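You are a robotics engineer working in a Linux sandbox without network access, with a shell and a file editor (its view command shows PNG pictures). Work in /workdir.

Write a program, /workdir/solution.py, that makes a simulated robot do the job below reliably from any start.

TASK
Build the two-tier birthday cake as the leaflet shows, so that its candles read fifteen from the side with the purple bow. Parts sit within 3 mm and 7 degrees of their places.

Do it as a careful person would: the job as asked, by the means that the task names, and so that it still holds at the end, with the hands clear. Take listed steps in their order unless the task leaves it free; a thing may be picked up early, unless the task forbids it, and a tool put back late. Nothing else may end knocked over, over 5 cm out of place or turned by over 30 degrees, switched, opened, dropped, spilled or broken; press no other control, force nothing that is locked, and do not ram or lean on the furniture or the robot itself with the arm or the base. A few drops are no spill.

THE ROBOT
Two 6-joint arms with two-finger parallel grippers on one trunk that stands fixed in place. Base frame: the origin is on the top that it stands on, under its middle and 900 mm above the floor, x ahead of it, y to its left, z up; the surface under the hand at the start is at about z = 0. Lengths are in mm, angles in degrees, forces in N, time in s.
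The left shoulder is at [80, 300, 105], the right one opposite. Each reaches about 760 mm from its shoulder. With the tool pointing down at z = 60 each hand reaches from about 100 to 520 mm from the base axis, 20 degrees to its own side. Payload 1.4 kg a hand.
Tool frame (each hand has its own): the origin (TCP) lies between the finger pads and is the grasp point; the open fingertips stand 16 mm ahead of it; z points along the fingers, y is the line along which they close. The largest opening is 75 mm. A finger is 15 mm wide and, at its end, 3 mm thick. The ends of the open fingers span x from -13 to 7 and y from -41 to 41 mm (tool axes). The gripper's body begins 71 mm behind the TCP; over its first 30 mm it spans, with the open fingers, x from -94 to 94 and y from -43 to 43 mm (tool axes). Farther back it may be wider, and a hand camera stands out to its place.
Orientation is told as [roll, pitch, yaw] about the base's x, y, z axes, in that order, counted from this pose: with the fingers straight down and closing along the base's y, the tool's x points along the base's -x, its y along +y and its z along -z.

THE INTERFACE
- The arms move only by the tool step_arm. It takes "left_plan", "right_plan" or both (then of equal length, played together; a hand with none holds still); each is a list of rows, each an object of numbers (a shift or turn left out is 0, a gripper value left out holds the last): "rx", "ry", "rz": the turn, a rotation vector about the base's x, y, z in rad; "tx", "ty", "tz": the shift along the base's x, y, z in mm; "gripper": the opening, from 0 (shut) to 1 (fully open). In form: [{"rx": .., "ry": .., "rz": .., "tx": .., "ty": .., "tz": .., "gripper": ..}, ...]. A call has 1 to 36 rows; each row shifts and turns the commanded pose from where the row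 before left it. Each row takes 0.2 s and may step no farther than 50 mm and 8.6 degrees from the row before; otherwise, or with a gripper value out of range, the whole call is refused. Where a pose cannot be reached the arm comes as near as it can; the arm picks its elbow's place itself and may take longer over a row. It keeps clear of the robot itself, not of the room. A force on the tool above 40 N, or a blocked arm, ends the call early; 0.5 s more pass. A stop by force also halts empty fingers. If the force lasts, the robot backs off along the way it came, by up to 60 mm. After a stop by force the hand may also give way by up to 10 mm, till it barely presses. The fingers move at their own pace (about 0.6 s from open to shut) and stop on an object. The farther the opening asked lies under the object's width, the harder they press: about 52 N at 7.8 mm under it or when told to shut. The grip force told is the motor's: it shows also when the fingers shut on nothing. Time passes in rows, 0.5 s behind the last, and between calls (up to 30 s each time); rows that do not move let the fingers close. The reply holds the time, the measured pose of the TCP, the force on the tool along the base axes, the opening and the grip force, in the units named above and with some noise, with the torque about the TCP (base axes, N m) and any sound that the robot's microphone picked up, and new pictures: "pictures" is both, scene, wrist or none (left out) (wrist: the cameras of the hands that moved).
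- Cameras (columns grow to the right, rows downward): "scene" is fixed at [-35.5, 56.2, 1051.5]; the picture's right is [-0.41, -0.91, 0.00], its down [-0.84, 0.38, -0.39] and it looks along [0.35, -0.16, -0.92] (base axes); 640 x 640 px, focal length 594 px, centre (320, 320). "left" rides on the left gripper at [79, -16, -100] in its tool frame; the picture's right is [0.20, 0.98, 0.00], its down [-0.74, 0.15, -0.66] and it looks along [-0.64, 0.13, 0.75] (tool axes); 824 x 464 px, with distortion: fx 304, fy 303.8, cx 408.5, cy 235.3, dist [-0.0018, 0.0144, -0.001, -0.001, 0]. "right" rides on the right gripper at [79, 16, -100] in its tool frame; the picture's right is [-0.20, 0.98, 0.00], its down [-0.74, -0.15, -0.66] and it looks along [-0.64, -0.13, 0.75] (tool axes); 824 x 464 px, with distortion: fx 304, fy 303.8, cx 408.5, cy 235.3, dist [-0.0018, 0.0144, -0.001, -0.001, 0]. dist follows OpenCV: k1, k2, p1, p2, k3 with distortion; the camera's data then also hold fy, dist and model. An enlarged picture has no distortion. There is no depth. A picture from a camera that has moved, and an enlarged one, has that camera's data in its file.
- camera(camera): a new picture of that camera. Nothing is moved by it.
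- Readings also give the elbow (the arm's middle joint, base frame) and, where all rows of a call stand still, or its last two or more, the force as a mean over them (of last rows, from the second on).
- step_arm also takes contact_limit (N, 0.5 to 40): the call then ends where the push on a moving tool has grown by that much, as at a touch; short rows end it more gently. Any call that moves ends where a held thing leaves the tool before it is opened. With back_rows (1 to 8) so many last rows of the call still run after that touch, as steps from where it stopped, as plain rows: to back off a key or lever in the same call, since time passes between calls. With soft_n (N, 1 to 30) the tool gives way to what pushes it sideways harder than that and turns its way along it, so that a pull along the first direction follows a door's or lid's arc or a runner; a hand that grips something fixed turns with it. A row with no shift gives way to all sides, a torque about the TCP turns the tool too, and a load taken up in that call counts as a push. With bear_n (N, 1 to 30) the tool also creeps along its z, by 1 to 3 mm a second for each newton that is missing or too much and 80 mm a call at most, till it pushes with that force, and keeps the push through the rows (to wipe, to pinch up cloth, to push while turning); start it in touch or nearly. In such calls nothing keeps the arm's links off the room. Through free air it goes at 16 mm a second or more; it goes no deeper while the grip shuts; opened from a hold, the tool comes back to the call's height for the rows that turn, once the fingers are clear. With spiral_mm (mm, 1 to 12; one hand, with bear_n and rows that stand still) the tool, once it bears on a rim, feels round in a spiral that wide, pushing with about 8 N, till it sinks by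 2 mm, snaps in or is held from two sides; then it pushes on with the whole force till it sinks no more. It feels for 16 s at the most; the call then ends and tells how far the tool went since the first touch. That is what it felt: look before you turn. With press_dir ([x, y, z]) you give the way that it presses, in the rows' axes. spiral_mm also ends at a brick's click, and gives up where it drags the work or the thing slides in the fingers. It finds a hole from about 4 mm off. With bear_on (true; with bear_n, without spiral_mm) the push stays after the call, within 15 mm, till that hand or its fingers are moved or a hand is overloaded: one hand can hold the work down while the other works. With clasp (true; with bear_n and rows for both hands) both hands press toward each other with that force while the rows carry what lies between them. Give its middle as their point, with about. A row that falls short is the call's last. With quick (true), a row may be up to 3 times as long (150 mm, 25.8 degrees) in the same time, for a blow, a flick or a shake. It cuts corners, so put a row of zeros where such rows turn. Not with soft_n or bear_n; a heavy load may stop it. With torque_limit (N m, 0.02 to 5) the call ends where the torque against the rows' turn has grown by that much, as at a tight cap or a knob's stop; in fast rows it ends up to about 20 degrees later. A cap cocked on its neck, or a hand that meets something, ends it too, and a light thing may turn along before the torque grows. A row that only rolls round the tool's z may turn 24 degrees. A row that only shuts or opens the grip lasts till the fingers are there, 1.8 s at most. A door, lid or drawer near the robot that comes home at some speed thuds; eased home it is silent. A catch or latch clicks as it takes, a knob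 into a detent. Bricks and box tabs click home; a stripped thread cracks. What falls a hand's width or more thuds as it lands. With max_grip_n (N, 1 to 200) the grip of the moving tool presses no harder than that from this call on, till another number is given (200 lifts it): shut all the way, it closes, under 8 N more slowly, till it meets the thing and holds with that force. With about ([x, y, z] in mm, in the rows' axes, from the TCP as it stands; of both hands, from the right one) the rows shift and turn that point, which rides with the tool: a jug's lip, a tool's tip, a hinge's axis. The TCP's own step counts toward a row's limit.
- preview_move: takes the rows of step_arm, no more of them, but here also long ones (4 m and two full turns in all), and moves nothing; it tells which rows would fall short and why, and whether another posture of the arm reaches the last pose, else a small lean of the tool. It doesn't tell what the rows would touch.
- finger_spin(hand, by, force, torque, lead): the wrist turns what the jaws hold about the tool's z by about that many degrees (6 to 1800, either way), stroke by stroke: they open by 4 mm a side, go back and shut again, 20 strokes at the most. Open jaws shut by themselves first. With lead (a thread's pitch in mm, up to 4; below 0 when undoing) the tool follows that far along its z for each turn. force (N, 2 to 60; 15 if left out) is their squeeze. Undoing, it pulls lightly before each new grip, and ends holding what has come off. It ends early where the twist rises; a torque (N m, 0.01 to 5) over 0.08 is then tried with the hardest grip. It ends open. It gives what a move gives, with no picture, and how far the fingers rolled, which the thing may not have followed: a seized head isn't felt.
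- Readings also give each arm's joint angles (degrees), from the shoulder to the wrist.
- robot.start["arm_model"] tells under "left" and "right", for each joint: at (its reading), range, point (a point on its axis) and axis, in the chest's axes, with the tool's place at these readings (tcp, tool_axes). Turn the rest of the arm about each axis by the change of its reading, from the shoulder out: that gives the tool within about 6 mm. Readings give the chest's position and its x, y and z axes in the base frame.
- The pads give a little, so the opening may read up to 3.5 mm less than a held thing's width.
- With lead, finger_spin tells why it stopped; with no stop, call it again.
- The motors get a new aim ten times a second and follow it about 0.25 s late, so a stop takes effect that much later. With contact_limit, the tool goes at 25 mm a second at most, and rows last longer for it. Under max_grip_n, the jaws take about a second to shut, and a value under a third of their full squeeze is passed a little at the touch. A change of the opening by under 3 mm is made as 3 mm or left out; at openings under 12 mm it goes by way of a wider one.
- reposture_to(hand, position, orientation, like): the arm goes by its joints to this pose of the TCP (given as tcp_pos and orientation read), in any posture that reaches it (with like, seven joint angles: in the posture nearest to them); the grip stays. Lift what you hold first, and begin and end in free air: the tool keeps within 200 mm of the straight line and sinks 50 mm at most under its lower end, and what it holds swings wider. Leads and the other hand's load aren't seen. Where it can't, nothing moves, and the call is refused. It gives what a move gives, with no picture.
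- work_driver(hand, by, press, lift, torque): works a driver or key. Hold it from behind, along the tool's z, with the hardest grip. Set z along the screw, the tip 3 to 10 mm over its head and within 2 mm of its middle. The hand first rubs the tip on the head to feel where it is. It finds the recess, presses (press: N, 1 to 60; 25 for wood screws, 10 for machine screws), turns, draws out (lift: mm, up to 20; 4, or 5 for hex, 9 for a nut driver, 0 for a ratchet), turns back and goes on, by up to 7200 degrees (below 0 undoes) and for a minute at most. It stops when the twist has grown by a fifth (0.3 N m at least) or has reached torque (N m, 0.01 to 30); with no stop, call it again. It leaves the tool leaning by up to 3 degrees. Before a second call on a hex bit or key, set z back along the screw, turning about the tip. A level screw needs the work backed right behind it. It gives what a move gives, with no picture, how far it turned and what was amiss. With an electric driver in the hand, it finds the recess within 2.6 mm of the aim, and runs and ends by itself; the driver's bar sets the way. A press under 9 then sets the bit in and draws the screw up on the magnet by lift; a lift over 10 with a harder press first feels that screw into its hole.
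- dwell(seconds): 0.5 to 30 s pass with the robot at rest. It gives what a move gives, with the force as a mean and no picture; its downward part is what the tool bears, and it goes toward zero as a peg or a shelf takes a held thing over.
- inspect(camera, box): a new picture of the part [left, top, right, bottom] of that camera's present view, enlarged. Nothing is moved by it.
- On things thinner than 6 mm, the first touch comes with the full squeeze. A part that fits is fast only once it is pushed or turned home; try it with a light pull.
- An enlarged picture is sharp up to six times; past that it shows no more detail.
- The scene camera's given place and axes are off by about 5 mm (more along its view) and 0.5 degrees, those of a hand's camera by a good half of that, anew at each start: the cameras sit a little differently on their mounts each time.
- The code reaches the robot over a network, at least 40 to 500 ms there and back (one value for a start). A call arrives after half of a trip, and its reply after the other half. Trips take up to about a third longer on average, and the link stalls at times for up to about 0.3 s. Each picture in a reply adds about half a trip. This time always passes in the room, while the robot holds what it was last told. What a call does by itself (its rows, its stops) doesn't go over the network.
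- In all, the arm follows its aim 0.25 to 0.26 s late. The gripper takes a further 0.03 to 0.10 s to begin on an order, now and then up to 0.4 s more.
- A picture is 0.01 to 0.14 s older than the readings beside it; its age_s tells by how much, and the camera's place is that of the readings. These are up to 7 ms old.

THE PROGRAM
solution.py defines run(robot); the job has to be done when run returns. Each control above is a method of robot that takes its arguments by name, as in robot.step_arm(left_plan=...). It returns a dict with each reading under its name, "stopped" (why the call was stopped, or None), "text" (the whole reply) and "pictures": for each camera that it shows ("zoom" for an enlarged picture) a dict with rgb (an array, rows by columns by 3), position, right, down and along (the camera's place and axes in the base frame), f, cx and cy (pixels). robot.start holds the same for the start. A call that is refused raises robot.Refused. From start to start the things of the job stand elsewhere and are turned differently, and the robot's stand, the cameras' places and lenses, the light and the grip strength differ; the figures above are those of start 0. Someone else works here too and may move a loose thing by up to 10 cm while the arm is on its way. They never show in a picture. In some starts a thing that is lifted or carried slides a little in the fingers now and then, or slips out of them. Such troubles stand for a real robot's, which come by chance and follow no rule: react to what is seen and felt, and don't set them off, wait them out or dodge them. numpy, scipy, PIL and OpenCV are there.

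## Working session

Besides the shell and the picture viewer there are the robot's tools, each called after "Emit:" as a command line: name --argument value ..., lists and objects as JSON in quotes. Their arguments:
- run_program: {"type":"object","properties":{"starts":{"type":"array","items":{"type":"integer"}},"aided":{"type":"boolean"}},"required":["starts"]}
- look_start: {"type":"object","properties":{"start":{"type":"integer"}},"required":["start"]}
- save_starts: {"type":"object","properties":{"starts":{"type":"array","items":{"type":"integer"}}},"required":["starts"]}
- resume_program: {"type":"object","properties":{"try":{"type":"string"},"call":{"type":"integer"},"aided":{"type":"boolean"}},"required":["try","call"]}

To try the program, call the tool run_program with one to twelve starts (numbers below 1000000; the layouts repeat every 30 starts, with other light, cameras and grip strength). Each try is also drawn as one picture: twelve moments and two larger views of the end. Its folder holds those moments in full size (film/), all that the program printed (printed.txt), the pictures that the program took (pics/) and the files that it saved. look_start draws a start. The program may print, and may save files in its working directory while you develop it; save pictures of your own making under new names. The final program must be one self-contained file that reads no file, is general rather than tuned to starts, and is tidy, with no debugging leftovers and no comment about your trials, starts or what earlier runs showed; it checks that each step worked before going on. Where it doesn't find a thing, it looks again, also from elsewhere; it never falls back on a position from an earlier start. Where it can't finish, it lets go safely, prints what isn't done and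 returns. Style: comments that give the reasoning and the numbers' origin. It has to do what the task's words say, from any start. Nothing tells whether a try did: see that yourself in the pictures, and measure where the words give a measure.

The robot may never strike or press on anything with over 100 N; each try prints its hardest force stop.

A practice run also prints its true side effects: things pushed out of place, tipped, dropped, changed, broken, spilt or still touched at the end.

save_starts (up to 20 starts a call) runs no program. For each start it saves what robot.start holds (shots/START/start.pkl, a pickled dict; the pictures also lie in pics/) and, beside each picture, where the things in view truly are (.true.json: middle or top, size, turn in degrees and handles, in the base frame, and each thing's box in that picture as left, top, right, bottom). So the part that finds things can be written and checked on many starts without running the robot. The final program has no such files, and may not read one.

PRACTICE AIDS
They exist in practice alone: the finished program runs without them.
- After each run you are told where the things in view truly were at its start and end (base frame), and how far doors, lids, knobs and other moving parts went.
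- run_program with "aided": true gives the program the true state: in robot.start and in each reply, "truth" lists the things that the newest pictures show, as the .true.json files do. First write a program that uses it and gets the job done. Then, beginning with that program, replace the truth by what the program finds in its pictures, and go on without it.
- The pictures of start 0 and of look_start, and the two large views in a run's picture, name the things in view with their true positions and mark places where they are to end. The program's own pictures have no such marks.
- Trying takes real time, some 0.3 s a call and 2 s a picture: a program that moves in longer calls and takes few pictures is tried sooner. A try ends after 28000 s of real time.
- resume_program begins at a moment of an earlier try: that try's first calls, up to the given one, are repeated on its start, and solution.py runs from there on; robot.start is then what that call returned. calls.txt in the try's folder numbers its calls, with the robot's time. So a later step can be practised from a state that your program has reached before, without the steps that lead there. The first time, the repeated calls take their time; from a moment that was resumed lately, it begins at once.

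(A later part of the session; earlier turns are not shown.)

```bash
cd /workdir; cat src/d_find.py
```

```text
# ---------------------------------------------------------------- finding things

ON_TABLE = (8, 8, 0.2, 0.1, 0.1, 4)     # the doubt about a flat thing just found: it cannot tip or float


def spot_big_cake(world, view):
    """The large cake in the camera's frame, up to quarter turns, from the holes in its top."""
    pink = likeness(cv2.GaussianBlur(view.rgb, (0, 0), 0.7) / view.cast, "pink") > 0.5
    contours, tree = cv2.findContours(pink.astype(np.uint8), cv2.RETR_CCOMP, cv2.CHAIN_APPROX_NONE)
    spots = []
    for contour, links in zip(contours, tree[0] if contours else ()):
        if links[3] >= 0 and len(contour) > 12:
            centre, (short, long_), _ = cv2.fitEllipse(contour)
            if short > 0.25 * long_ and abs(cv2.contourArea(contour) / (np.pi * short * long_ / 4) - 1) < 0.1:
                spots.append(centre)
    if len(spots) < 6:
        return None
    camera, rays = world.camera(view), view.rays(spots)
    down = rays @ camera[:3, :3].T
    rays, down = rays[down[:, 2] < -0.1], down[down[:, 2] < -0.1]
    on_top = (camera[:3, 3] + down * ((BIG_TOP - camera[2, 3]) / down[:, 2:])) @ (1, 1j, 0)
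    holes = np.array([(x, y, BIG_TOP) for x, y in PILLAR_HOLES + sum(ROSE_HOLES.values(), [])])
    model, best = holes @ (1, 1j, 0), None
    # Any two spots may be neighbouring pillar holes; the other holes have to bear that out.
    for a, b in itertools.permutations(on_top, 2):
        turn = (b - a) / (model[1] - model[0])
        if 0.75 < abs(turn) < 1.3:
            apart = np.abs((a + (model - model[0]) * turn)[:, None] - on_top)
            cost = np.minimum(apart.min(1), 14).sum()
            if (apart.min(1) < 14).sum() >= 6 and (best is None or cost < best[0]):
                best = cost, apart.min(1) < 14, apart.argmin(1), a - model[0] * turn, np.angle(turn)
    if best is None:
        return None
    _, found, match, centre, yaw = best
    start = to_twist(inv(camera) @ pose((centre.real, centre.imag, 0), rot(2, yaw)))
    _, turn, shift = cv2.solvePnP(holes[found], rays[match[found], :2].copy(), np.eye(3), None,
                                  start[3:].copy(), start[:3].copy(), True)
    T = from_twist(np.r_[shift.ravel(), turn.ravel()])
    seen = apply(T, holes[found])
    return T if np.abs(seen / seen[:, 2:] - rays[match[found]]).max() * view.f[0] < 2 else None


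def quarter_turn_nearest(T, like):
    return T @ pose(R=rot(2, np.round(to_twist(inv(T) @ like)[5] / (np.pi / 2)) * np.pi / 2))


def upright(T):
    return pose((T[0, 3], T[1, 3], 0), rot(2, np.arctan2(T[1, 0] - T[0, 1], T[0, 0] + T[1, 1])))


class Votes:
    """Tells how far the views that see a point agree that it has a colour."""

    def __init__(self, world, views):
        self.views = []
        boards = [t for t in world.things if t.shape in BOARDS.values()]
        for view in views:
            camera = world.camera(view)
            # The depth of the known solids, with and without the boards, at every sixth pixel.
            coarse = np.stack(np.meshgrid(*(np.arange(0, n + 5, 6) for n in view.size)), -1)
            rays = unit(view.rays(coarse)) @ camera[:3, :3].T
            depth, other = (np.minimum(solids.first_hit(camera[:3, 3], rays, 2), 5000).reshape(coarse.shape[:2])
                            for solids in (world.blockers(view), world.blockers(view, boards)))
            # The cakes, the leaflet and the arms have the parts' colours too: a vote for a point
            # in front of them counts little.
            worth = np.where(other < np.minimum(depth + 1, 5000), 0.15, 1)
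            self.views.append((view, camera.astype(np.float32), np.dstack([depth, worth]).astype(np.float32)))

    def at(self, colours, points):
        """For each colour the least and the most share at the points.

        Half a view is added that doubts the colour, or grants it: where little is seen, neither
        a part nor free space is believed.
        """
        flat = points.reshape(-1, points.shape[-2], 3).astype(np.float32)
        sums = np.zeros((len(colours), 2) + flat.shape[:2], np.float32)
        for view, camera, known in self.views:
            local = (flat - camera[:3, 3]) @ camera[:3, :3]
            pixels = view.pixels(local)
            shown = view.shows(pixels)
            if not shown.any():
                continue
            distance = np.sqrt(np.einsum("ijk,ijk->ij", local, local))
            depth, worth = cv2.split(cv2.remap(known, pixels / 6, None, cv2.INTER_NEAREST))
            shown &= distance < depth + 6
            weight, worth, rgb = np.minimum(1, 450 / distance[shown]), worth[shown], view.colours(pixels)[shown]
            for (ayes, total), colour in zip(sums, colours):
                like = likeness(rgb, colour)
                ayes[shown] += weight * like * worth
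                total[shown] += weight * (1 - like * (1 - worth))
        return [((ayes + np.float32([0, 0.25])[:, None, None]) / (total + 0.5)).reshape((2,) + points.shape[:-1])
                for ayes, total in sums]

    def contrast(self, colour, T, inside, outside):
        """For poses T, how much more of the colour the inside points have than the outside ones."""
        least, most = self.at([colour], apply(T, np.vstack([inside, outside])))[0]
        return least[..., :len(inside)].mean(-1) - most[..., len(inside):].mean(-1)

    def blobs(self, colours, low, high, cell, size):
        """For each colour the middles of its blobs of about this size in a box, the clearest first."""
        cells = np.stack(np.meshgrid(*(np.arange(a, b + 0.01, cell, dtype=np.float32) for a, b in zip(low, high)),
                                     indexing="ij"), -1)
        found = {}
        for colour, (least, most) in zip(colours, self.at(colours, cells)):
            clear = (ndimage.gaussian_filter(least, size / 5 / cell) - 0.7 * ndimage.gaussian_filter(most, 0.8 * size / cell))
            peaks = (clear == ndimage.maximum_filter(clear, int(1.5 * size / cell))) & (clear > 0.08)
            found[colour] = cells[peaks][np.argsort(-clear[peaks])].astype(float)
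        return found


def find_flat(votes, colour, rim, xs, ys):
    """The level pose, facing the robot within 25 degrees, that has the colour just inside a rim."""
    inward = unit(rim.mean(0) - rim)
    best, steps = np.zeros(3), (xs, ys, np.arange(-24, 25, 8))
    for _ in range(2):
        tries = best + np.stack(np.meshgrid(*steps), -1).reshape(-1, 3)
        T = pose(tries * (1, 1, 0), rot(2, np.pi + tries[:, 2] * DEG))
        merit = votes.contrast(colour, T, rim + 14 * inward, rim - 14 * inward)
        best, steps = tries[merit.argmax()], (np.arange(-15, 16, 3), np.arange(-15, 16, 3), np.arange(-6, 6.1, 1.5))
    return T[merit.argmax()], merit.max()


def recalibrate(world, fits):
    """Learns all anew from earlier fits: the arms' errors are too large for one linear step."""
    for thing in world.things:
        world.reset(thing, upright(thing.T), (30, 30, 0.2, 0.1, 0.1, 8))
    world.forget_arms()
    for view, thing, T in fits:
        world.measure(view, thing, T)


def find_landmarks(world, views):
    """Finds the large cake, the boards and the leaflet and, from their looks, the arms' errors."""
    spotted = [(view, T) for view in views for T in [spot_big_cake(world, view)] if T is not None]
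    if not spotted:
        return None
    places = np.array([(world.camera(view) @ T)[:3, 3] for view, T in spotted])
    view, T = spotted[np.linalg.norm(places - np.median(places, axis=0), axis=1).argmin()]
    cake = world.add(BIG_CAKE, upright(world.camera(view) @ T), ON_TABLE)
    expected = [world.seen_from(view, cake)[0] for view, _ in spotted]
    fits = [(view, cake, quarter_turn_nearest(T, near)) for (view, T), near in zip(spotted, expected)
            if np.linalg.norm(T[:3, 3] - near[:3, 3]) < 120]
    for _ in range(2):
        recalibrate(world, fits)

    votes = Votes(world, views)
    plank = border([(140, -130, 10), (140, 130, 10), (-140, 130, 10), (-140, -130, 10)], 45)
    searches = [(BOARDS[hand], "wood", plank, np.arange(160, 600, 20), SIDE[hand] * np.arange(60, 600, 20))
                for hand in HANDS]
    searches.append((LEAFLET, "white", border(PAGE, 60), np.arange(400, 700, 20), np.arange(-450, 250, 20)))
    for shape, *search in searches:
        T, merit = find_flat(votes, *search)
        if merit > 0.25:
            world.add(shape, T, ON_TABLE)
    for _ in range(2):
        fitted = {(view, thing) for view, thing, _ in fits}
        for view, thing in itertools.product(views, world.things):
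            lines = None if (view, thing) in fitted else world.measure(view, thing, need=0.6)
            if lines is not None and lines.share >= 0.6:
                fits.append((view, thing, lines.T))
        recalibrate(world, fits)
    return cake


# Points on the four corners of the bow's loops, above and below the ribbon that runs all round.
BOW = np.array([(101.5 * np.cos(a * DEG), 101.5 * np.sin(a * DEG), z) for z in (26, 42) for a in (-12, -9, 9, 12)])


def bow_shares(world, views, cake):
    """For each quarter turn of the large cake, how purple the bow's place is and how well it is seen."""
    points = apply(cake.T @ pose(R=rot(2, np.arange(4) * np.pi / 2)), BOW)
    outward, purple, seen = unit((points - cake.T[:3, 3]) * (1, 1, 0)), np.zeros(4), np.zeros(4)
    for view in views:
        camera = world.camera(view)
        pixels = view.pixels(apply(inv(camera), points))
        free = ~world.blockers(view, [cake]).hide(camera[:3, 3], points.reshape(-1, 3), 3).reshape(4, -1)
        weight = view.shows(pixels) * free * np.clip(3 * (unit(camera[:3, 3] - points) * outward).sum(-1) - 0.3, 0, 1)
        purple += (weight * likeness(view.colours(pixels), "purple")).reshape(4, 2, -1).mean(2).min(1)
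        seen += weight.mean(1)
    return purple / (seen + 0.05), seen


def find_upright(votes, colour, inside, outside, low, high):
    """The place on the table or a board at which a round, upright thing's colour stands out most."""
    best, steps = np.zeros(3), [np.arange(a, b + 1, 12) for a, b in zip(low, high)]
    for _ in range(2):
        tries = best + np.stack(np.meshgrid(*steps), -1).reshape(-1, 3)
        merit = votes.contrast(colour, pose(tries), inside, outside)
        best, steps = tries[merit.argmax()], [np.arange(-12, 13, 2)] * 2 + [np.arange(-6, 7, 3) * (high[2] > low[2])]
    return pose(best), merit.max()


def find_bottle(world, views):
    """The open bottle is clear: only its label, 90 to 135 mm up, shows where it stands."""
    T, merit = find_upright(Votes(world, views), "label", np.vstack([circle(22, z, n=8) for z in (100, 120)]),
                            np.vstack([circle(46, z, n=8) for z in (100, 120)]), (400, -100, 0), (760, 640, 0))
    return world.add(BOTTLE, T, ON_TABLE) if merit > 0.17 else None


def find_small_cake(world, views, low, high):
    """Finds the small cake by its pink top, and its turn by the two dark slots in that."""
    votes = Votes(world, views)
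    T, merit = find_upright(votes, "pink", circle(47, SMALL_TOP - 3, n=12), circle(64, SMALL_TOP + 1, n=12), low, high)
    if merit < 0.25:
        return None
    slots = np.array([(x, y + k, SMALL_TOP) for x, y in SLOTS.values() for k in (-3, 0, 3)])
    near = np.stack(np.meshgrid([-3, 0, 3], [-3, 0, 3], [-3, 0, 3]), -1).reshape(-1, 1, 3)
    tries = (shifted(T, near) @ pose(R=rot(2, np.arange(0, 360, 4) * DEG))).reshape(-1, 4, 4)
    beside = np.vstack([slots + (k, 0, 0) for k in (-8, 8)])
    cake = world.add(SMALL_CAKE, tries[votes.contrast("icing", tries, beside, slots).argmax()], (3, 3, 3, 1, 1, 4))
    if line_up(world, views, cake)[0] > 0.5:
        return cake
    world.remove(cake)
    return None


def unrest(shape, T, supports):
    """By how many mm, beyond the models' roughness, a shape at poses T floats or sinks in."""
    corners = apply(T, shape.corners[::max(1, len(shape.corners) // 30)])
    gap = corners[..., 2].min(-1)
    return np.maximum(-gap - 3, 0) + np.maximum(np.minimum(gap, supports.gap(corners, 0).min(-1)) - 4, 0)


def guesses(world, votes, shape, blob, likely):
    """A few unlike poses near a blob at which the shape's colours lie inside it and not round it."""
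    supports = Solids.join(world.solids())

    def merit(T):
        return (sum(votes.contrast(colour, T, *points) for colour, points in shape.samples.items()) / len(shape.samples)
                - 0.01 * unrest(shape, T, supports))

    turns = frame(spread(80), (0.36, 0.48, 0.8))
    if not shape.round:
        turns = np.concatenate([turns[::3] @ rot(2, a) for a in np.arange(0, 360, 45) * DEG])
    heights = next(iter(shape.samples.values()))[0][:, 2]
    anchors = np.arange(0, np.ptp(heights) - 10, 16)
    anchors += (heights.min() + heights.max()) / 2 - anchors.mean()
    tries = np.concatenate([pose(blob, np.concatenate([likely, turns])) @ pose((0, 0, -z)) for z in anchors])
    merits = merit(tries) + np.tile(np.r_[np.full(len(likely), 0.1), np.zeros(len(turns))], len(anchors))
    best, found = merits.max(), []
    while len(found) < 3 and merits.max() > max(0.1, best - 0.2):
        T = tries[merits.argmax()]
        apart = angle_between(tries[:, :3, 2], T[:3, 2])
        merits[np.maximum(apart, angle_between(tries[:, :3, 0], T[:3, 0]) * (not shape.round)) < 50 * DEG] = 0
        for size in (1, 0.7, 0.4):
            twists = world.rng.standard_normal((80, 6)) * size * np.r_[3, 3, 5, 10 * DEG, 10 * DEG, 15 * DEG]
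            near = np.concatenate([T[None], shape.moved(T, twists)])
            near_merits = merit(near)
            T = near[near_merits.argmax()]
        found.append((near_merits.max(), T))
    # A plain rod looks much the same from both ends.
    if found and shape.round and len(shape.samples) == 1:
        found.append((found[0][0] - 0.05, shape.moved(found[0][1], np.array([0, 0, 0, np.pi, 0, 0]))))
    return found


def line_up(world, views, thing):
    """Moves a roughly known thing onto its outlines in several views at once; learns nothing yet.

    Gives the share of its outline that is found there, and the fit in each view.
    """
    ranked = []
    for view in views:
        T, _, spread_ = world.seen_from(view, thing)
        lines = world.lines(view, thing, T, spread_)
        if lines is not None:
            ranked.append((lines.count / lines.whole / np.linalg.norm(T[:3, 3]), view, lines))
    ranked = sorted(ranked, key=lambda r: -r[0])[:6]
    if not ranked:
        return 0, []
    doubt = world.P[thing.index, thing.index].copy()
    thing.T = thing.shape.moved(thing.T, search([r[2] for r in ranked], np.zeros(6), doubt, world.rng))
    sets = [world.lines(view, thing, world.seen_from(view, thing)[0], doubt / 9) for _, view, _ in ranked]
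    thing.T = thing.shape.moved(thing.T, search([s for s in sets if s is not None], np.zeros(6), doubt / 9, world.rng))
    world.reset(thing, thing.T, (0.7, 1.5))
    fits = [(view, lines) for _, view, _ in ranked for lines in [world.fit(view, thing)] if lines is not None]
    world.P[thing.index, thing.index] = doubt
    # As with the votes, a doubting half view is added.
    return sum(lines.share for _, lines in fits) / (len(fits) + 0.5), fits


TABLE = (70, -660, 6), (740, 580, 100)      # the box in which loose things can lie within reach


def is_free(solids, shape, T):
    """Whether a shape's top part lies clear of the solids: its lower end may stick in a hole."""
    return (solids.gap(apply(T, next(iter(shape.samples.values()))[0]), 0) < 0).mean() < 0.35


def find_parts(world, views, wanted, low, high, likely):
    """Looks for these shapes in a box and adds those that it finds, one for each entry at most.

    likely: the turns that a part most likely has.
    """
    colours = {shape: next(iter(shape.samples)) for shape in wanted}
    blobs, added = Votes(world, views).blobs(list(set(colours.values())), low, high, 6, 20), []
    for colour in dict.fromkeys(colours.values()):
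        shapes = [shape for shape in wanted if colours[shape] == colour]
        votes, known, found, sure = Votes(world, views), Solids.join(world.solids()), [], []
        for blob in blobs[colour][:8 + 3 * len(shapes)]:
            if len(sure) == len(shapes) or Solids.join([known] + sure).gap(blob[None], 0)[0] < 2:
                continue
            here = []
            for shape in dict.fromkeys(shapes):
                for merit, T in guesses(world, votes, shape, blob, likely):
                    thing = world.add(shape, T, (3, 8))
                    share = line_up(world, views, thing)[0]
                    world.remove(thing)
                    here.append((share + merit / 2 - 0.02 * unrest(shape, thing.T, known), shape, thing.T))
            found += here
            sure += [shape.solids.at(T) for score, shape, T in sorted(here, key=lambda f: -f[0])[:1]
                     if score > 0.95 and is_free(Solids.join([known] + sure), shape, T)]
        for score, shape, T in sorted(found, key=lambda f: -f[0]):
            if score > 0.6 and shape in shapes and is_free(Solids.join(world.solids()), shape, T):
                shapes.remove(shape)
                added.append(world.add(shape, T, (2, 5)))
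                added[-1].score = score
    return added
```

```bash
cd /workdir; for s in 1 5 6 32 9; do echo == $s; grep -v "  see" runs/013_start$s/log.txt | cut -c1-260; done; cat dv.py lg.py cm.py build.py
```

```text
== 1
[50 t134 c6] cost 0.14323069638535038 lean 10.000000000000012 12.0
[60 t156 c6] lifted [319.2, -250.1, 139.2] [-2.8, -1.2, -6.4] 9.1 8.3 [([291.0, 61.0, 40.0], 0, -93.0), ([318.0, -252.0, 98.0], 0, -86.0)]
[62 t161 c7] aside [351.9, -114.2, 238.0] [-1.0, -2.0, -7.5] 8.9 6.9 [([291.0, 61.0, 40.0], 0, -93.0), ([357.0, -117.0, 196.0], 9, -85.0)]
[63 t166 c7] the left arm stopped: out of reach
[64 t167 c7] the left arm stopped: out of reach
[70 t200 c7] dwelt [352.2, -112.7, 239.2] [-1.1, -1.3, -5.6] 8.9 7.3 [([291.0, 61.0, 40.0], 0, -93.0), ([357.0, -116.0, 197.0], 9, -85.0)]
[76 t216 c7] end [316.8, -241.5, 153.9] [0.1, -0.9, -2.7] 17.9 0.1 [([291.0, 61.0, 40.0], 0, -93.0), ([317.0, -252.0, 73.0], 0, -85.0)]
== 5
[50 t122 c6] cost 0.14323069638535038 lean 10.000000000000012 12.0
[59 t140 c6] lifted [325.1, -453.5, 138.6] [-1.7, 1.9, -7.6] 7.5 27.2 [([293.0, -148.0, 40.0], 0, -171.0), ([326.0, -463.0, 100.0], 1, -95.0)]
[61 t144 c6] aside [372.1, -351.7, 233.2] [-4.4, 1.0, -8.9] 6.0 11.2 [([293.0, -148.0, 40.0], 0, -171.0), ([381.0, -361.0, 199.0], 10, -95.0)]
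[68 t182 c7] dwelt [373.4, -351.7, 235.0] [-1.2, 0.1, -5.3] 6.0 11.3 [([293.0, -148.0, 40.0], 0, -171.0), ([382.0, -359.0, 200.0], 10, -93.0)]
[75 t200 c7] end [321.3, -446.8, 147.9] [-1.1, 0.1, -2.1] 15.1 0.0 [([293.0, -148.0, 40.0], 0, -171.0), ([321.0, -461.0, 73.0], 0, -91.0)]
== 6
[50 t135 c6] cost 0.14323069638535038 lean 10.000000000000012 12.0
[58 t156 c7] lifted [338.4, -431.9, 141.5] [-2.8, 2.0, -6.5] 8.7 10.9 [([276.0, -161.0, 40.0], 0, -97.0), ([337.0, -425.0, 97.0], 0, -90.0)]
[60 t160 c7] aside [385.9, -316.1, 241.5] [-3.5, -0.2, -8.3] 8.7 10.3 [([276.0, -161.0, 40.0], 0, -97.0), ([391.0, -319.0, 196.0], 11, -90.0)]
[71 t207 c7] dwelt [387.7, -315.4, 243.0] [-2.5, -0.7, -6.6] 8.7 9.9 [([276.0, -161.0, 40.0], 0, -97.0), ([393.0, -318.0, 197.0], 11, -90.0)]
[77 t224 c7] end [337.6, -422.6, 151.6] [-0.4, -0.3, -3.3] 17.7 0.0 [([276.0, -161.0, 40.0], 0, -97.0), ([337.0, -424.0, 73.0], 0, -90.0)]
== 32
[52 t147 c7] no clear route for the left arm
[68 t202 c8] time: 201.6
left_tcp_pos: [350.6, 301.4, 301.7]
left_orientation: [-0.2, -38.3, -0.1]
left_force: [-1.3, -0.2, -3.7]
left_torque: [0.07, -0.01, -0.01]
left_gripper_width: 10.0
left_finger_force: 0.1
left_joint angles: [-0.5, -9.8, 0.0, 76.5, 75.1, 89.4, -0.5]
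left_elbow: [35.0, 300.1, 365.0]
right_tcp_pos: [230.0, -421.1, 363.2]
right_orientation: [-0.2, -55.1, -35.1]
right_force: [-0.2, 1.1, 2.6]
right_torque: [-0.04, -0.05, 0.04]
right_gripper_width: 10.0
right_finger_force: 0.1
right_joint angles: [-35.5, -30.1, 0.0, 80.1, 74.9, 89.9, -0.2]
right_elbow: [-31.1, -235.0, 334.0]
chest position: [-0.2, -0.1, 104.9]
chest axes: [[1.0, -0.0001, 0.0], [0.0001, 1.0, 0.0], [0.0, 0.0, 1.0]] [ 0.54  0.26  1.39  0.05 -0.6  -0.5 ]
[69 t204 c8] [ 0.26 -0.02 -0.    0.22  0.81  0.43]
== 9
[50 t120 c15] cost 0.14323069638535038 lean 10.000000000000012 24.0
[59 t147 c15] Traceback (most recent call last):
  File "solution.py", line 1987, in run
    else: _run(LOG)
          ~~~~^^^^^
  File "solution.py", line 2036, in _run
    rig.go(h,w.readings_for(h,shifted(seat,25*UP)@inv(th.T)))
    ~~~~~~^^^^^^^^^^^^^^^^^^^^^^^^^^^^^^^^^^^^^^^^^^^^^^^^^^^
  File "solution.py", line 1658, in go
    return self.go(hand, q, width, extra, False)
           ~~~~~~~^^^^^^^^^^^^^^^^^^^^^^^^^^^^^^
  File "solution.py", line 1660, in go
    raise Setback(f"no clear route for the {hand} arm")
<run_path>.Setback: no clear route for the left arm

# development helpers
import os,sys,glob,json,pickle,time,subprocess
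os.environ.setdefault('OMP_NUM_THREADS','1');os.environ.setdefault('OPENBLAS_NUM_THREADS','1')
exec(open('/workdir/build.py').read(),{})
sys.path.insert(0,'/workdir/build');sys.path.insert(0,'/workdir')
import sol
from sol import *
from PIL import Image
from mont import mont
np.set_printoptions(linewidth=220,suppress=True,precision=2)
def loadrun(run):
    d=f'/workdir/runs/{run}';L=pickle.load(open(d+'/log.pkl','rb'));fs={}
    for f in sorted(glob.glob(d+'/pics/*.png'),key=lambda f:int(os.path.basename(f).split('_')[0])):
        fs.setdefault(os.path.basename(f)[:-4].split('_',1)[1],[]).append(f)
    for n,k,r in L:
        for c,p in r['pictures'].items():
            f=fs[c].pop(0)
            if 'rgb' not in p: p['rgb']=np.array(Image.open(f).convert('RGB'))
    return L
SURV=[0,1,32,5,6,9,10,11,12,18,20,24]
def tool_reading(r,h): return pose(r[h+'_tcp_pos'],Rotation.from_euler('xyz',r[h+'_orientation'],degrees=True).as_matrix()@TOOL_DOWN)
def views_of(L):
    V=[];st={};T={}
    for n,k,r in L:
        for t in r.get('truth',[]): T[(t['name'],tuple(t['centre']))]=t
        if 'left_tcp_pos' in r:
            for h in HANDS:
                q=inverse(h,tool_reading(r,h));tr=np.zeros(6)
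                if h in st: tr=np.clip(st[h].travel+(q-st[h].q)/(.5*DEG),-1,1)
                st[h]=ArmState(q,tr,r[h+'_gripper_width'])
        for c,p in r['pictures'].items():
            if c in HANDS: V.append(View(c,p,dict(st)))
    return V,list(T.values())
def draw(view,lines,im=None,s=1):
    im=cv2.resize(view.rgb,None,fx=s,fy=s,interpolation=cv2.INTER_CUBIC) if im is None else im
    if lines is not None:
        for p,n,e,t in zip(lines.pixels,lines.normals,lines.edges,lines.trust):
            a=(p+.5)*s-.5;cv2.circle(im,(int(a[0]*16),int(a[1]*16)),int(16*max(.6,s/3)),(0,255,0) if t>.6 else (255,0,0),-1,cv2.LINE_AA,4)
    return im
def crop(view,lines,size=300,pad=12):
    lo=lines.pixels.min(0);hi=lines.pixels.max(0);c=(lo+hi)/2;w=(hi-lo).max()/2+pad;s=size/(2*w)
    M=np.array([[s,0,size/2-s*c[0]],[0,s,size/2-s*c[1]]]);im=cv2.warpAffine(view.rgb,M,(size,size),flags=cv2.INTER_CUBIC)
    for p,t in zip(lines.pixels,lines.trust):
        a=M@np.r_[p,1];cv2.circle(im,(int(a[0]*16),int(a[1]*16)),20,(0,255,0) if t>.6 else (255,0,255),-1,cv2.LINE_AA,4)
    return im
def truthT(t,dz=0): return pose((t['centre'][0],t['centre'][1],dz),rot(2,(t['yaw']-90)*DEG))
def named(TR,n): return [t for t in TR if t['name']==n]
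def rectv(w,v,T,xr,yr,s=2,g=10,gain=1.3,axes=(0,1)):
    xs=np.arange(xr[0],xr[1],1/s);ys=np.arange(yr[1],yr[0],-1/s)
    X=T[:3,3]+xs[None,:,None]*T[:3,axes[0]]+ys[:,None,None]*T[:3,axes[1]]
    u=v.pixels(apply(inv(w.camera(v)),X));im=cv2.remap(v.rgb,u.astype(np.float32),None,cv2.INTER_CUBIC)
    im=(255*(im/255.)**(1/gain)).astype(np.uint8);o=im.copy()
    for x in range(int(np.ceil(xr[0]/g))*g,int(xr[1]),g): a=int(round((x-xr[0])*s));cv2.line(o,(a,0),(a,9999),(0,255,255),1)
    for y in range(int(np.ceil(yr[0]/g))*g,int(yr[1]),g): a=int(round((yr[1]-y)*s));cv2.line(o,(0,a),(9999,a),(0,255,255),1)
    im=cv2.addWeighted(im,.7,o,.3,0);gg=g*(1 if g*s>34 else 2)
    for x in range(int(np.ceil(xr[0]/gg))*gg,int(xr[1]),gg): cv2.putText(im,str(x),(int((x-xr[0])*s)+1,11),0,.38,(255,255,0),1)
    for y in range(int(np.ceil(yr[0]/gg))*gg,int(yr[1]),gg): cv2.putText(im,str(y),(1,int((yr[1]-y)*s)-1),0,.38,(255,255,0),1)
    return im

def surveyed(s):
    V,TR=views_of(loadrun(f'007_start{s}'));w=World(V[0].arms);w.arms=V[-1].arms;cake=find_landmarks(w,V)
    tt=[truthT(named(TR,n)[0]) for n in ('large pink cake','dark trimmings board','dark tier board','leaflet')]
    cake.T=quarter_turn_nearest(cake.T,tt[0])
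    a=np.array([complex(*T[:2,3]) for T in tt]);b=np.array([complex(*t.T[:2,3]) for t in w.things[:4]])
    r=((b-b.mean())*np.conj(a-a.mean())).sum();r/=abs(r);o=b.mean()-r*a.mean()
    w.G=pose((o.real,o.imag,0),rot(2,np.angle(r)));w.tt=tt   # true frame -> estimated frame
    return w,V,TR
ALL={x.name:x for x in (BIG_CAKE,LEAFLET,*BOARDS.values(),*STATIONS,BOTTLE,BOTTLE_CAP)}
def loadw(f):
    w,V,TR=pickle.load(open(f,'rb'))
    for t in w.things: t.shape=ALL[t.shape.name]
    return w,V,TR
def lean(G): return int(round(np.arctan2(G[2,0],-G[2,2])/DEG))
# python3 lg.py RUN from to : calls in brief
import sys,pickle,numpy as np
L=pickle.load(open(f'/workdir/runs/{sys.argv[1]}/log.pkl','rb'));n0=int(sys.argv[4]) if len(sys.argv)>4 else 0
for i in range(int(sys.argv[2]),min(int(sys.argv[3])+1,len(L)+n0)):
    n,k,r=L[i-n0];hs=[h for h in('left','right') if h+'_plan' in k] or [k.get('hand','left')];h=hs[0]
    rows=k.get(h+'_plan',[]);o={a:b for a,b in k.items() if not a.endswith('_plan')}
    s=np.array([[x.get(c,0) for c in('tx','ty','tz')] for x in rows]).reshape(-1,3).sum(0).round(1)
    print(i,f"t{r.get('time')}",h[0],len(rows),s,'g',[round(x['gripper']*75,1) for x in rows if 'gripper' in x],o,'->',r.get(h+'_tcp_pos'),'F',r.get(h+'_force'),'w',r.get(h+'_gripper_width'),r.get(h+'_finger_force'),r['stopped'] or '',' '.join(l for l in r['text'].split('\n') if not l.startswith(('left_','right_','time','chest')))[:260])
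# montage of crops: python3 cm.py RUN from to [cols]
import sys,glob,os,cv2,numpy as np
run,a,b=sys.argv[1],int(sys.argv[2]),int(sys.argv[3]);cols=int(sys.argv[4]) if len(sys.argv)>4 else 6
fs=[f for f in sorted(glob.glob(f'/workdir/runs/{run}/crops/*.jpg')) if a<=int(os.path.basename(f)[:4])<=b]
ims=[]
for f in fs:
    im=cv2.imread(f);n=os.path.basename(f)[:-4].split('_');cv2.putText(im,f'{int(n[0])} {n[2]} {n[3]}',(2,12),0,.42,(0,255,255),1);ims.append(im)
while len(ims)%cols: ims.append(np.zeros_like(ims[0]))
if os.path.exists('/workdir/tmp/a.png'): os.remove('/workdir/tmp/a.png')
cv2.imwrite('/workdir/tmp/a.png',np.vstack([np.hstack(ims[i:i+cols]) for i in range(0,len(ims),cols)]))
import glob,sys,os
s='\n\n'.join(open(f).read() for f in sorted(glob.glob('/workdir/src/*.py')))
os.makedirs('/workdir/build',exist_ok=True)
if not os.path.exists('/workdir/build/sol.py') or open('/workdir/build/sol.py').read()!=s: open('/workdir/build/sol.py','w').write(s)
if sys.argv[0].endswith('build.py'):
    if 'final' in sys.argv: open('/workdir/solution.py','w').write(s)
    if 'dev' in sys.argv:
        a=[x for x in sys.argv[2:] if not x.endswith('.py')];r=(a[0],int(a[1])) if a else None
        x=''.join(open(f).read() for f in sys.argv[2:] if f.endswith('.py'))
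        open('/workdir/solution.py','w').write('import os\nos.environ["OPENBLAS_NUM_THREADS"]="1"\n'+s+f'\nRESUME={r!r}\n'+open('/workdir/exp/tail.py').read()+x)
```

```bash
cd /workdir; for s in 10 11 12 18 20 24; do echo == $s; grep -v "  see" runs/013_start$s/log.txt | cut -c1-300; done
```

```text
== 10
[50 t124 c6] cost 0.9399553437824513 lean 29.99999999999999 12.0
[75 t169 c7] trial (0, 0) miss 0.7 n2 [-0.5 -0.2  2.9] -> [-0.4  1.8 -5.4] [0.9, -0.1, -0.7] slope [ 0.05 -0.02  1.  ]
[76 t170 c7]   down [ -1.3   1.2 -17.4] [2.3, -1.2, 2.4]
[85 t180 c8] trial (1.5, 0) miss 0.6 n3 [ 1.3 -0.3  3.5] -> [-0.2  1.8 -3.9] [-2.2, -0.6, -0.5] slope [ 0.06 -0.02  1.  ]
[90 t185 c8] trial (-1.5, 0) miss 0.4 n1 [-1.7  0.3  4.7] -> [-0.9  2.3 -5.2] [-1.8, 1.0, 0.0] slope [ 0.06 -0.02  1.  ]
[94 t189 c8] trial (0, 1.5) miss 0.6 n0 [-0.4  1.1  4. ] -> [-0.4  2.2 -5.7] [-0.4, -0.4, 0.4] slope [ 0.06 -0.02  1.  ]
[99 t194 c8] trial (0, -1.5) miss 0.7 n1 [ 0.3 -1.3  4.9] -> [ 0.5 -1.3 -3.5] [-3.4, 1.0, 3.4] slope [ 0.06 -0.02  1.  ]
[106 t201 c8] trial (2.5, 0) miss 0.4 n3 [ 2.5 -0.1  3.7] -> [ 2.3 -0.5 -2.3] [-2.2, 1.6, 2.2] slope [ 0.05 -0.02  1.  ]
[111 t206 c8] trial (0, 2.5) miss 0.6 n1 [-0.5  2.7  4.4] -> [-0.4  2.4 -5.5] [-0.6, 0.4, 0.7] slope [ 0.06 -0.02  1.  ]
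[116 t212 c9] trial (-2.5, 0) miss 0.6 n1 [-2.4  0.5  4.8] -> [-0.3  2.4 -6.6] [-0.9, 0.5, -0.1] slope [ 0.06 -0.02  1.  ]
[124 t220 c9] trial (0, -2.5) miss 0.6 n4 [ 0.1 -2.4  2.4] -> [ 0.4 -3.  -3.2] [-2.9, -0.4, 5.4] slope [ 0.06 -0.02  1.  ]
== 11
[50 t120 c6] cost 1.2346504280968604 lean 19.999999999999993 12.0
[71 t157 c7] trial (0, 0) miss 0.6 n1 [0.1 0.2 4.3] -> [ 0.5 -0.  -4.2] [-0.8, 1.2, -0.8] slope [ 0.06 -0.02  1.  ]
[72 t159 c7]   down [  0.3  -0.4 -18.7] [3.1, -0.6, 2.6]
[81 t168 c8] trial (1.5, 0) miss 0.6 n3 [0.9 0.6 3.7] -> [-0.   0.7 -6.1] [-0.3, -0.4, 0.8] slope [ 0.07 -0.02  1.  ]
[86 t173 c8] trial (-1.5, 0) miss 0.6 n1 [-1.9  0.7  5.1] -> [-0.3  0.4 -5.5] [-1.7, -0.6, 0.4] slope [ 0.06 -0.01  1.  ]
[92 t179 c8] trial (0, 1.5) miss 0.5 n2 [-0.3  1.2  3.6] -> [-0.1 -0.2 -5.5] [-1.0, 0.0, -0.3] slope [ 0.06 -0.02  1.  ]
[99 t186 c8] trial (0, -1.5) miss 0.6 n3 [ 0.1 -1.3  3.7] -> [-0.  -0.5 -5.7] [-0.4, 0.0, -0.2] slope [ 0.06 -0.01  1.  ]
[105 t191 c8] trial (2.5, 0) miss 0.6 n2 [2.2 0.4 3.5] -> [ 2.7  0.2 -3.4] [-1.8, -0.7, 2.8] slope [ 0.06 -0.02  1.  ]
[112 t198 c8] trial (0, 2.5) miss 0.6 n3 [-0.3  3.   5.4] -> [ 0.2  3.  -2.5] [-1.8, 0.9, 2.9] slope [ 0.04 -0.01  1.  ]
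[117 t203 c9] trial (-2.5, 0) miss 0.6 n1 [-2.8  0.2  5.8] -> [-0.4 -0.1 -4.8] [-1.4, -0.1, -0.1] slope [ 0.05 -0.01  1.  ]
[123 t209 c9] trial (0, -2.5) miss 0.7 n2 [ 0.  -1.7  4.2] -> [ 0.3  0.3 -5.9] [-1.2, -0.5, -0.3] slope [ 0.06 -0.01  1.  ]
== 12
[50 t120 c6] cost 1.2664339432742846 lean 0.0 12.0
[72 t161 c7] trial (0, 0) miss 0.6 n2 [-0.4 -0.   4.3] -> [ 0.5  1.2 -5.6] [-1.1, -0.2, -0.8] slope [0.06 0.01 1.  ]
[73 t162 c7]   down [ -0.3   0.8 -17.8] [2.8, 0.6, 2.9]
[83 t172 c7] trial (1.5, 0) miss 0.7 n4 [1.4 0.4 4.7] -> [ 0.3  1.2 -3.7] [-1.9, -0.5, 0.3] slope [0.06 0.01 1.  ]
[89 t178 c8] trial (-1.5, 0) miss 0.4 n2 [-1.7 -0.2  3.3] -> [ 0.2  1.3 -6.2] [-2.7, -0.1, 0.0] slope [0.06 0.01 1.  ]
[94 t183 c8] trial (0, 1.5) miss 0.6 n1 [-0.6  1.9  4.9] -> [-0.2  1.4 -6.2] [-1.9, -0.3, -0.8] slope [0.06 0.01 1.  ]
[98 t187 c8] trial (0, -1.5) miss 0.6 n0 [-0.2 -1.7  5.9] -> [ 0.5  0.2 -4.8] [-2.9, -0.2, -1.0] slope [0.06 0.01 1.  ]
[103 t192 c8] trial (2.5, 0) miss 0.5 n1 [2.1 0.4 3.8] -> [ 2.6  0.7 -2.6] [-2.6, 0.9, 2.4] slope [0.06 0.01 1.  ]
[111 t199 c8] trial (0, 2.5) miss 0.6 n4 [-0.4  1.9  4.5] -> [ 0.4  1.1 -6.5] [-3.6, 1.1, -1.3] slope [0.06 0.01 1.  ]
[119 t207 c9] trial (-2.5, 0) miss 0.5 n4 [-2.7 -0.3  4.2] -> [ 0.   1.4 -5.7] [-2.4, -1.1, -2.3] slope [0.05 0.01 1.  ]
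[124 t212 c9] trial (0, -2.5) miss 0.5 n1 [-0.1 -2.1  4.1] -> [ 0.3  0.5 -4.7] [-1.1, 0.1, -0.9] slope [0.06 0.01 1.  ]
== 18
[50 t122 c8] cost 1.0796403152286391 lean 0.0 12.0
[71 t162 c9] trial (3, 0) miss 0.6 n1 [ 2.7 -0.4  4.4] -> [ 3.1 -0.3 -3.8] [-1.1, -1.0, 3.6] slope [ 0.06 -0.03  1.  ]
[78 t170 c9] trial (0, 3) miss 0.6 n3 [0.1 3.5 3.7] -> [ 0.8  3.6 -4.2] [-1.8, -0.2, 3.5] slope [ 0.06 -0.03  1.  ]
[90 t182 c9] trial (-3, 0) miss 0.7 n8 [-3.5  0.2  3.5] -> [-2.9  0.3 -3.5] [-2.3, 0.7, 1.6] slope [ 0.06 -0.03  1.  ]
[95 t187 c9] trial (0, -3) miss 0.6 n1 [-0.6 -2.4  4.3] -> [ 0.2 -1.1 -6.1] [-1.6, 0.8, -0.6] slope [ 0.06 -0.03  1.  ]
[100 t192 c10] trial (2, 2) miss 0.5 n1 [1.4 2.4 4.2] -> [ 1.6  1.4 -4.2] [-1.2, 1.0, 2.5] slope [ 0.05 -0.02  1.  ]
== 20
[50 t120 c7] cost 1.0400390635178156 lean 19.999999999999993 12.0
[73 t158 c7] trial (3, 0) miss 0.5 n3 [2.7 0.6 4.7] -> [ 2.5  0.4 -0.7] [-1.9, 2.0, 3.9] slope [ 0.07 -0.02  1.  ]
[74 t164 c7]   spiral [ -0.9   2.7 -23.7] [0.5, 0.1, 2.4] ["right joints allow a turn about the tool's z of: [40.0, -200.0]", 'the right tool went since the first touch: [3.3, -2.5, -23.0]', 'stopped in row 3 (right hand): it sank and bears again, or is held from two sides; the commanded pose is now
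[81 t172 c8] trial (0, 3) miss 0.3 n2 [-0.4  3.1  4.2] -> [-0.5  2.4 -5.2] [-1.4, 0.6, -0.2] slope [ 0.07 -0.02  1.  ]
[88 t178 c8] trial (-3, 0) miss 0.4 n3 [-3.4  0.2  3.4] -> [-2.9  0.6 -1.1] [-2.8, 0.3, 2.3] slope [ 0.07 -0.02  1.  ]
[89 t196 c8]   spiral [ -6.7  -1.6 -10.2] [-2.0, -1.1, 7.7] ["right joints allow a turn about the tool's z of: [40.0, -210.0]", 'the right tool went since the first touch: [2.7, 2.7, -6.5]'] 195.8
[102 t209 c8] trial (0, -3) miss 8.2 n8 [ -2.5 -10.6  -1.9] -> [ -3.4 -12.1  -7.5] [-2.1, -1.5, 9.6] slope [ 0.1  -0.03  1.  ]
[114 t221 c8] trial (2, 2) miss 7.7 n8 [-0.6 -5.1 -1.2] -> [-1.9 -6.6 -7.9] [-1.8, -0.9, 9.0] slope [ 0.1  -0.03  1.  ]
== 24
[50 t122 c6] cost 0.8554463191262527 lean 29.99999999999999 12.0
[73 t161 c7] trial (3, 0) miss 0.7 n2 [2.8 0.7 3.5] -> [ 3.3  0.7 -3.2] [-2.5, 0.9, 2.2] slope [ 0.05 -0.02  1.  ]
[79 t167 c7] trial (0, 3) miss 0.4 n2 [0.1 2.9 4. ] -> [ 0.   3.  -1.7] [-0.6, 1.2, 2.8] slope [ 0.05 -0.02  1.  ]
[80 t182 c7]   spiral [-0.9  4.6 -9.5] [-0.3, -0.2, 3.2] ["right joints allow a turn about the tool's z of: [60.0, -180.0]", 'the right tool went since the first touch: [1.8, 0.8, -6.1]', 'stopped in row 3 (right hand): it sank and bears again, or is held from two sides; the commanded pose is now th
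[88 t190 c7] trial (-3, 0) miss 0.6 n3 [-3.   0.4  4. ] -> [-3.3  0.5 -2.9] [-2.1, 0.9, 3.6] slope [ 0.05 -0.02  1.  ]
[89 t208 c7]   spiral [  1.   -3.4 -20.8] [0.2, -0.4, 0.7] ["right joints allow a turn about the tool's z of: [60.0, -190.0]", 'the right tool went since the first touch: [-5.2, 5.4, -16.0]', 'stopped in row 3 (right hand): it sank and bears again, or is held from two sides; the commanded pose is no
[96 t216 c7] trial (0, -3) miss 0.4 n2 [-0.1 -2.9  3.4] -> [-0.2 -3.2 -5.1] [-1.1, 0.3, 0.5] slope [ 0.05 -0.02  1.  ]
[100 t220 c7] trial (2, 2) miss 0.6 n0 [1.7 2.  5.7] -> [ 1.3  2.  -1.5] [-0.5, 0.7, 4.5] slope [ 0.05 -0.02  1.  ]
[101 t231 c7]   spiral [  1.1  -1.8 -22.8] [-0.2, -0.6, 1.1] ["right joints allow a turn about the tool's z of: [60.0, -190.0]", 'the right tool went since the first touch: [0.0, 4.7, -20.3]', 'stopped in row 3 (right hand): it sank and bears again, or is held from two sides; the commanded pose is n
```

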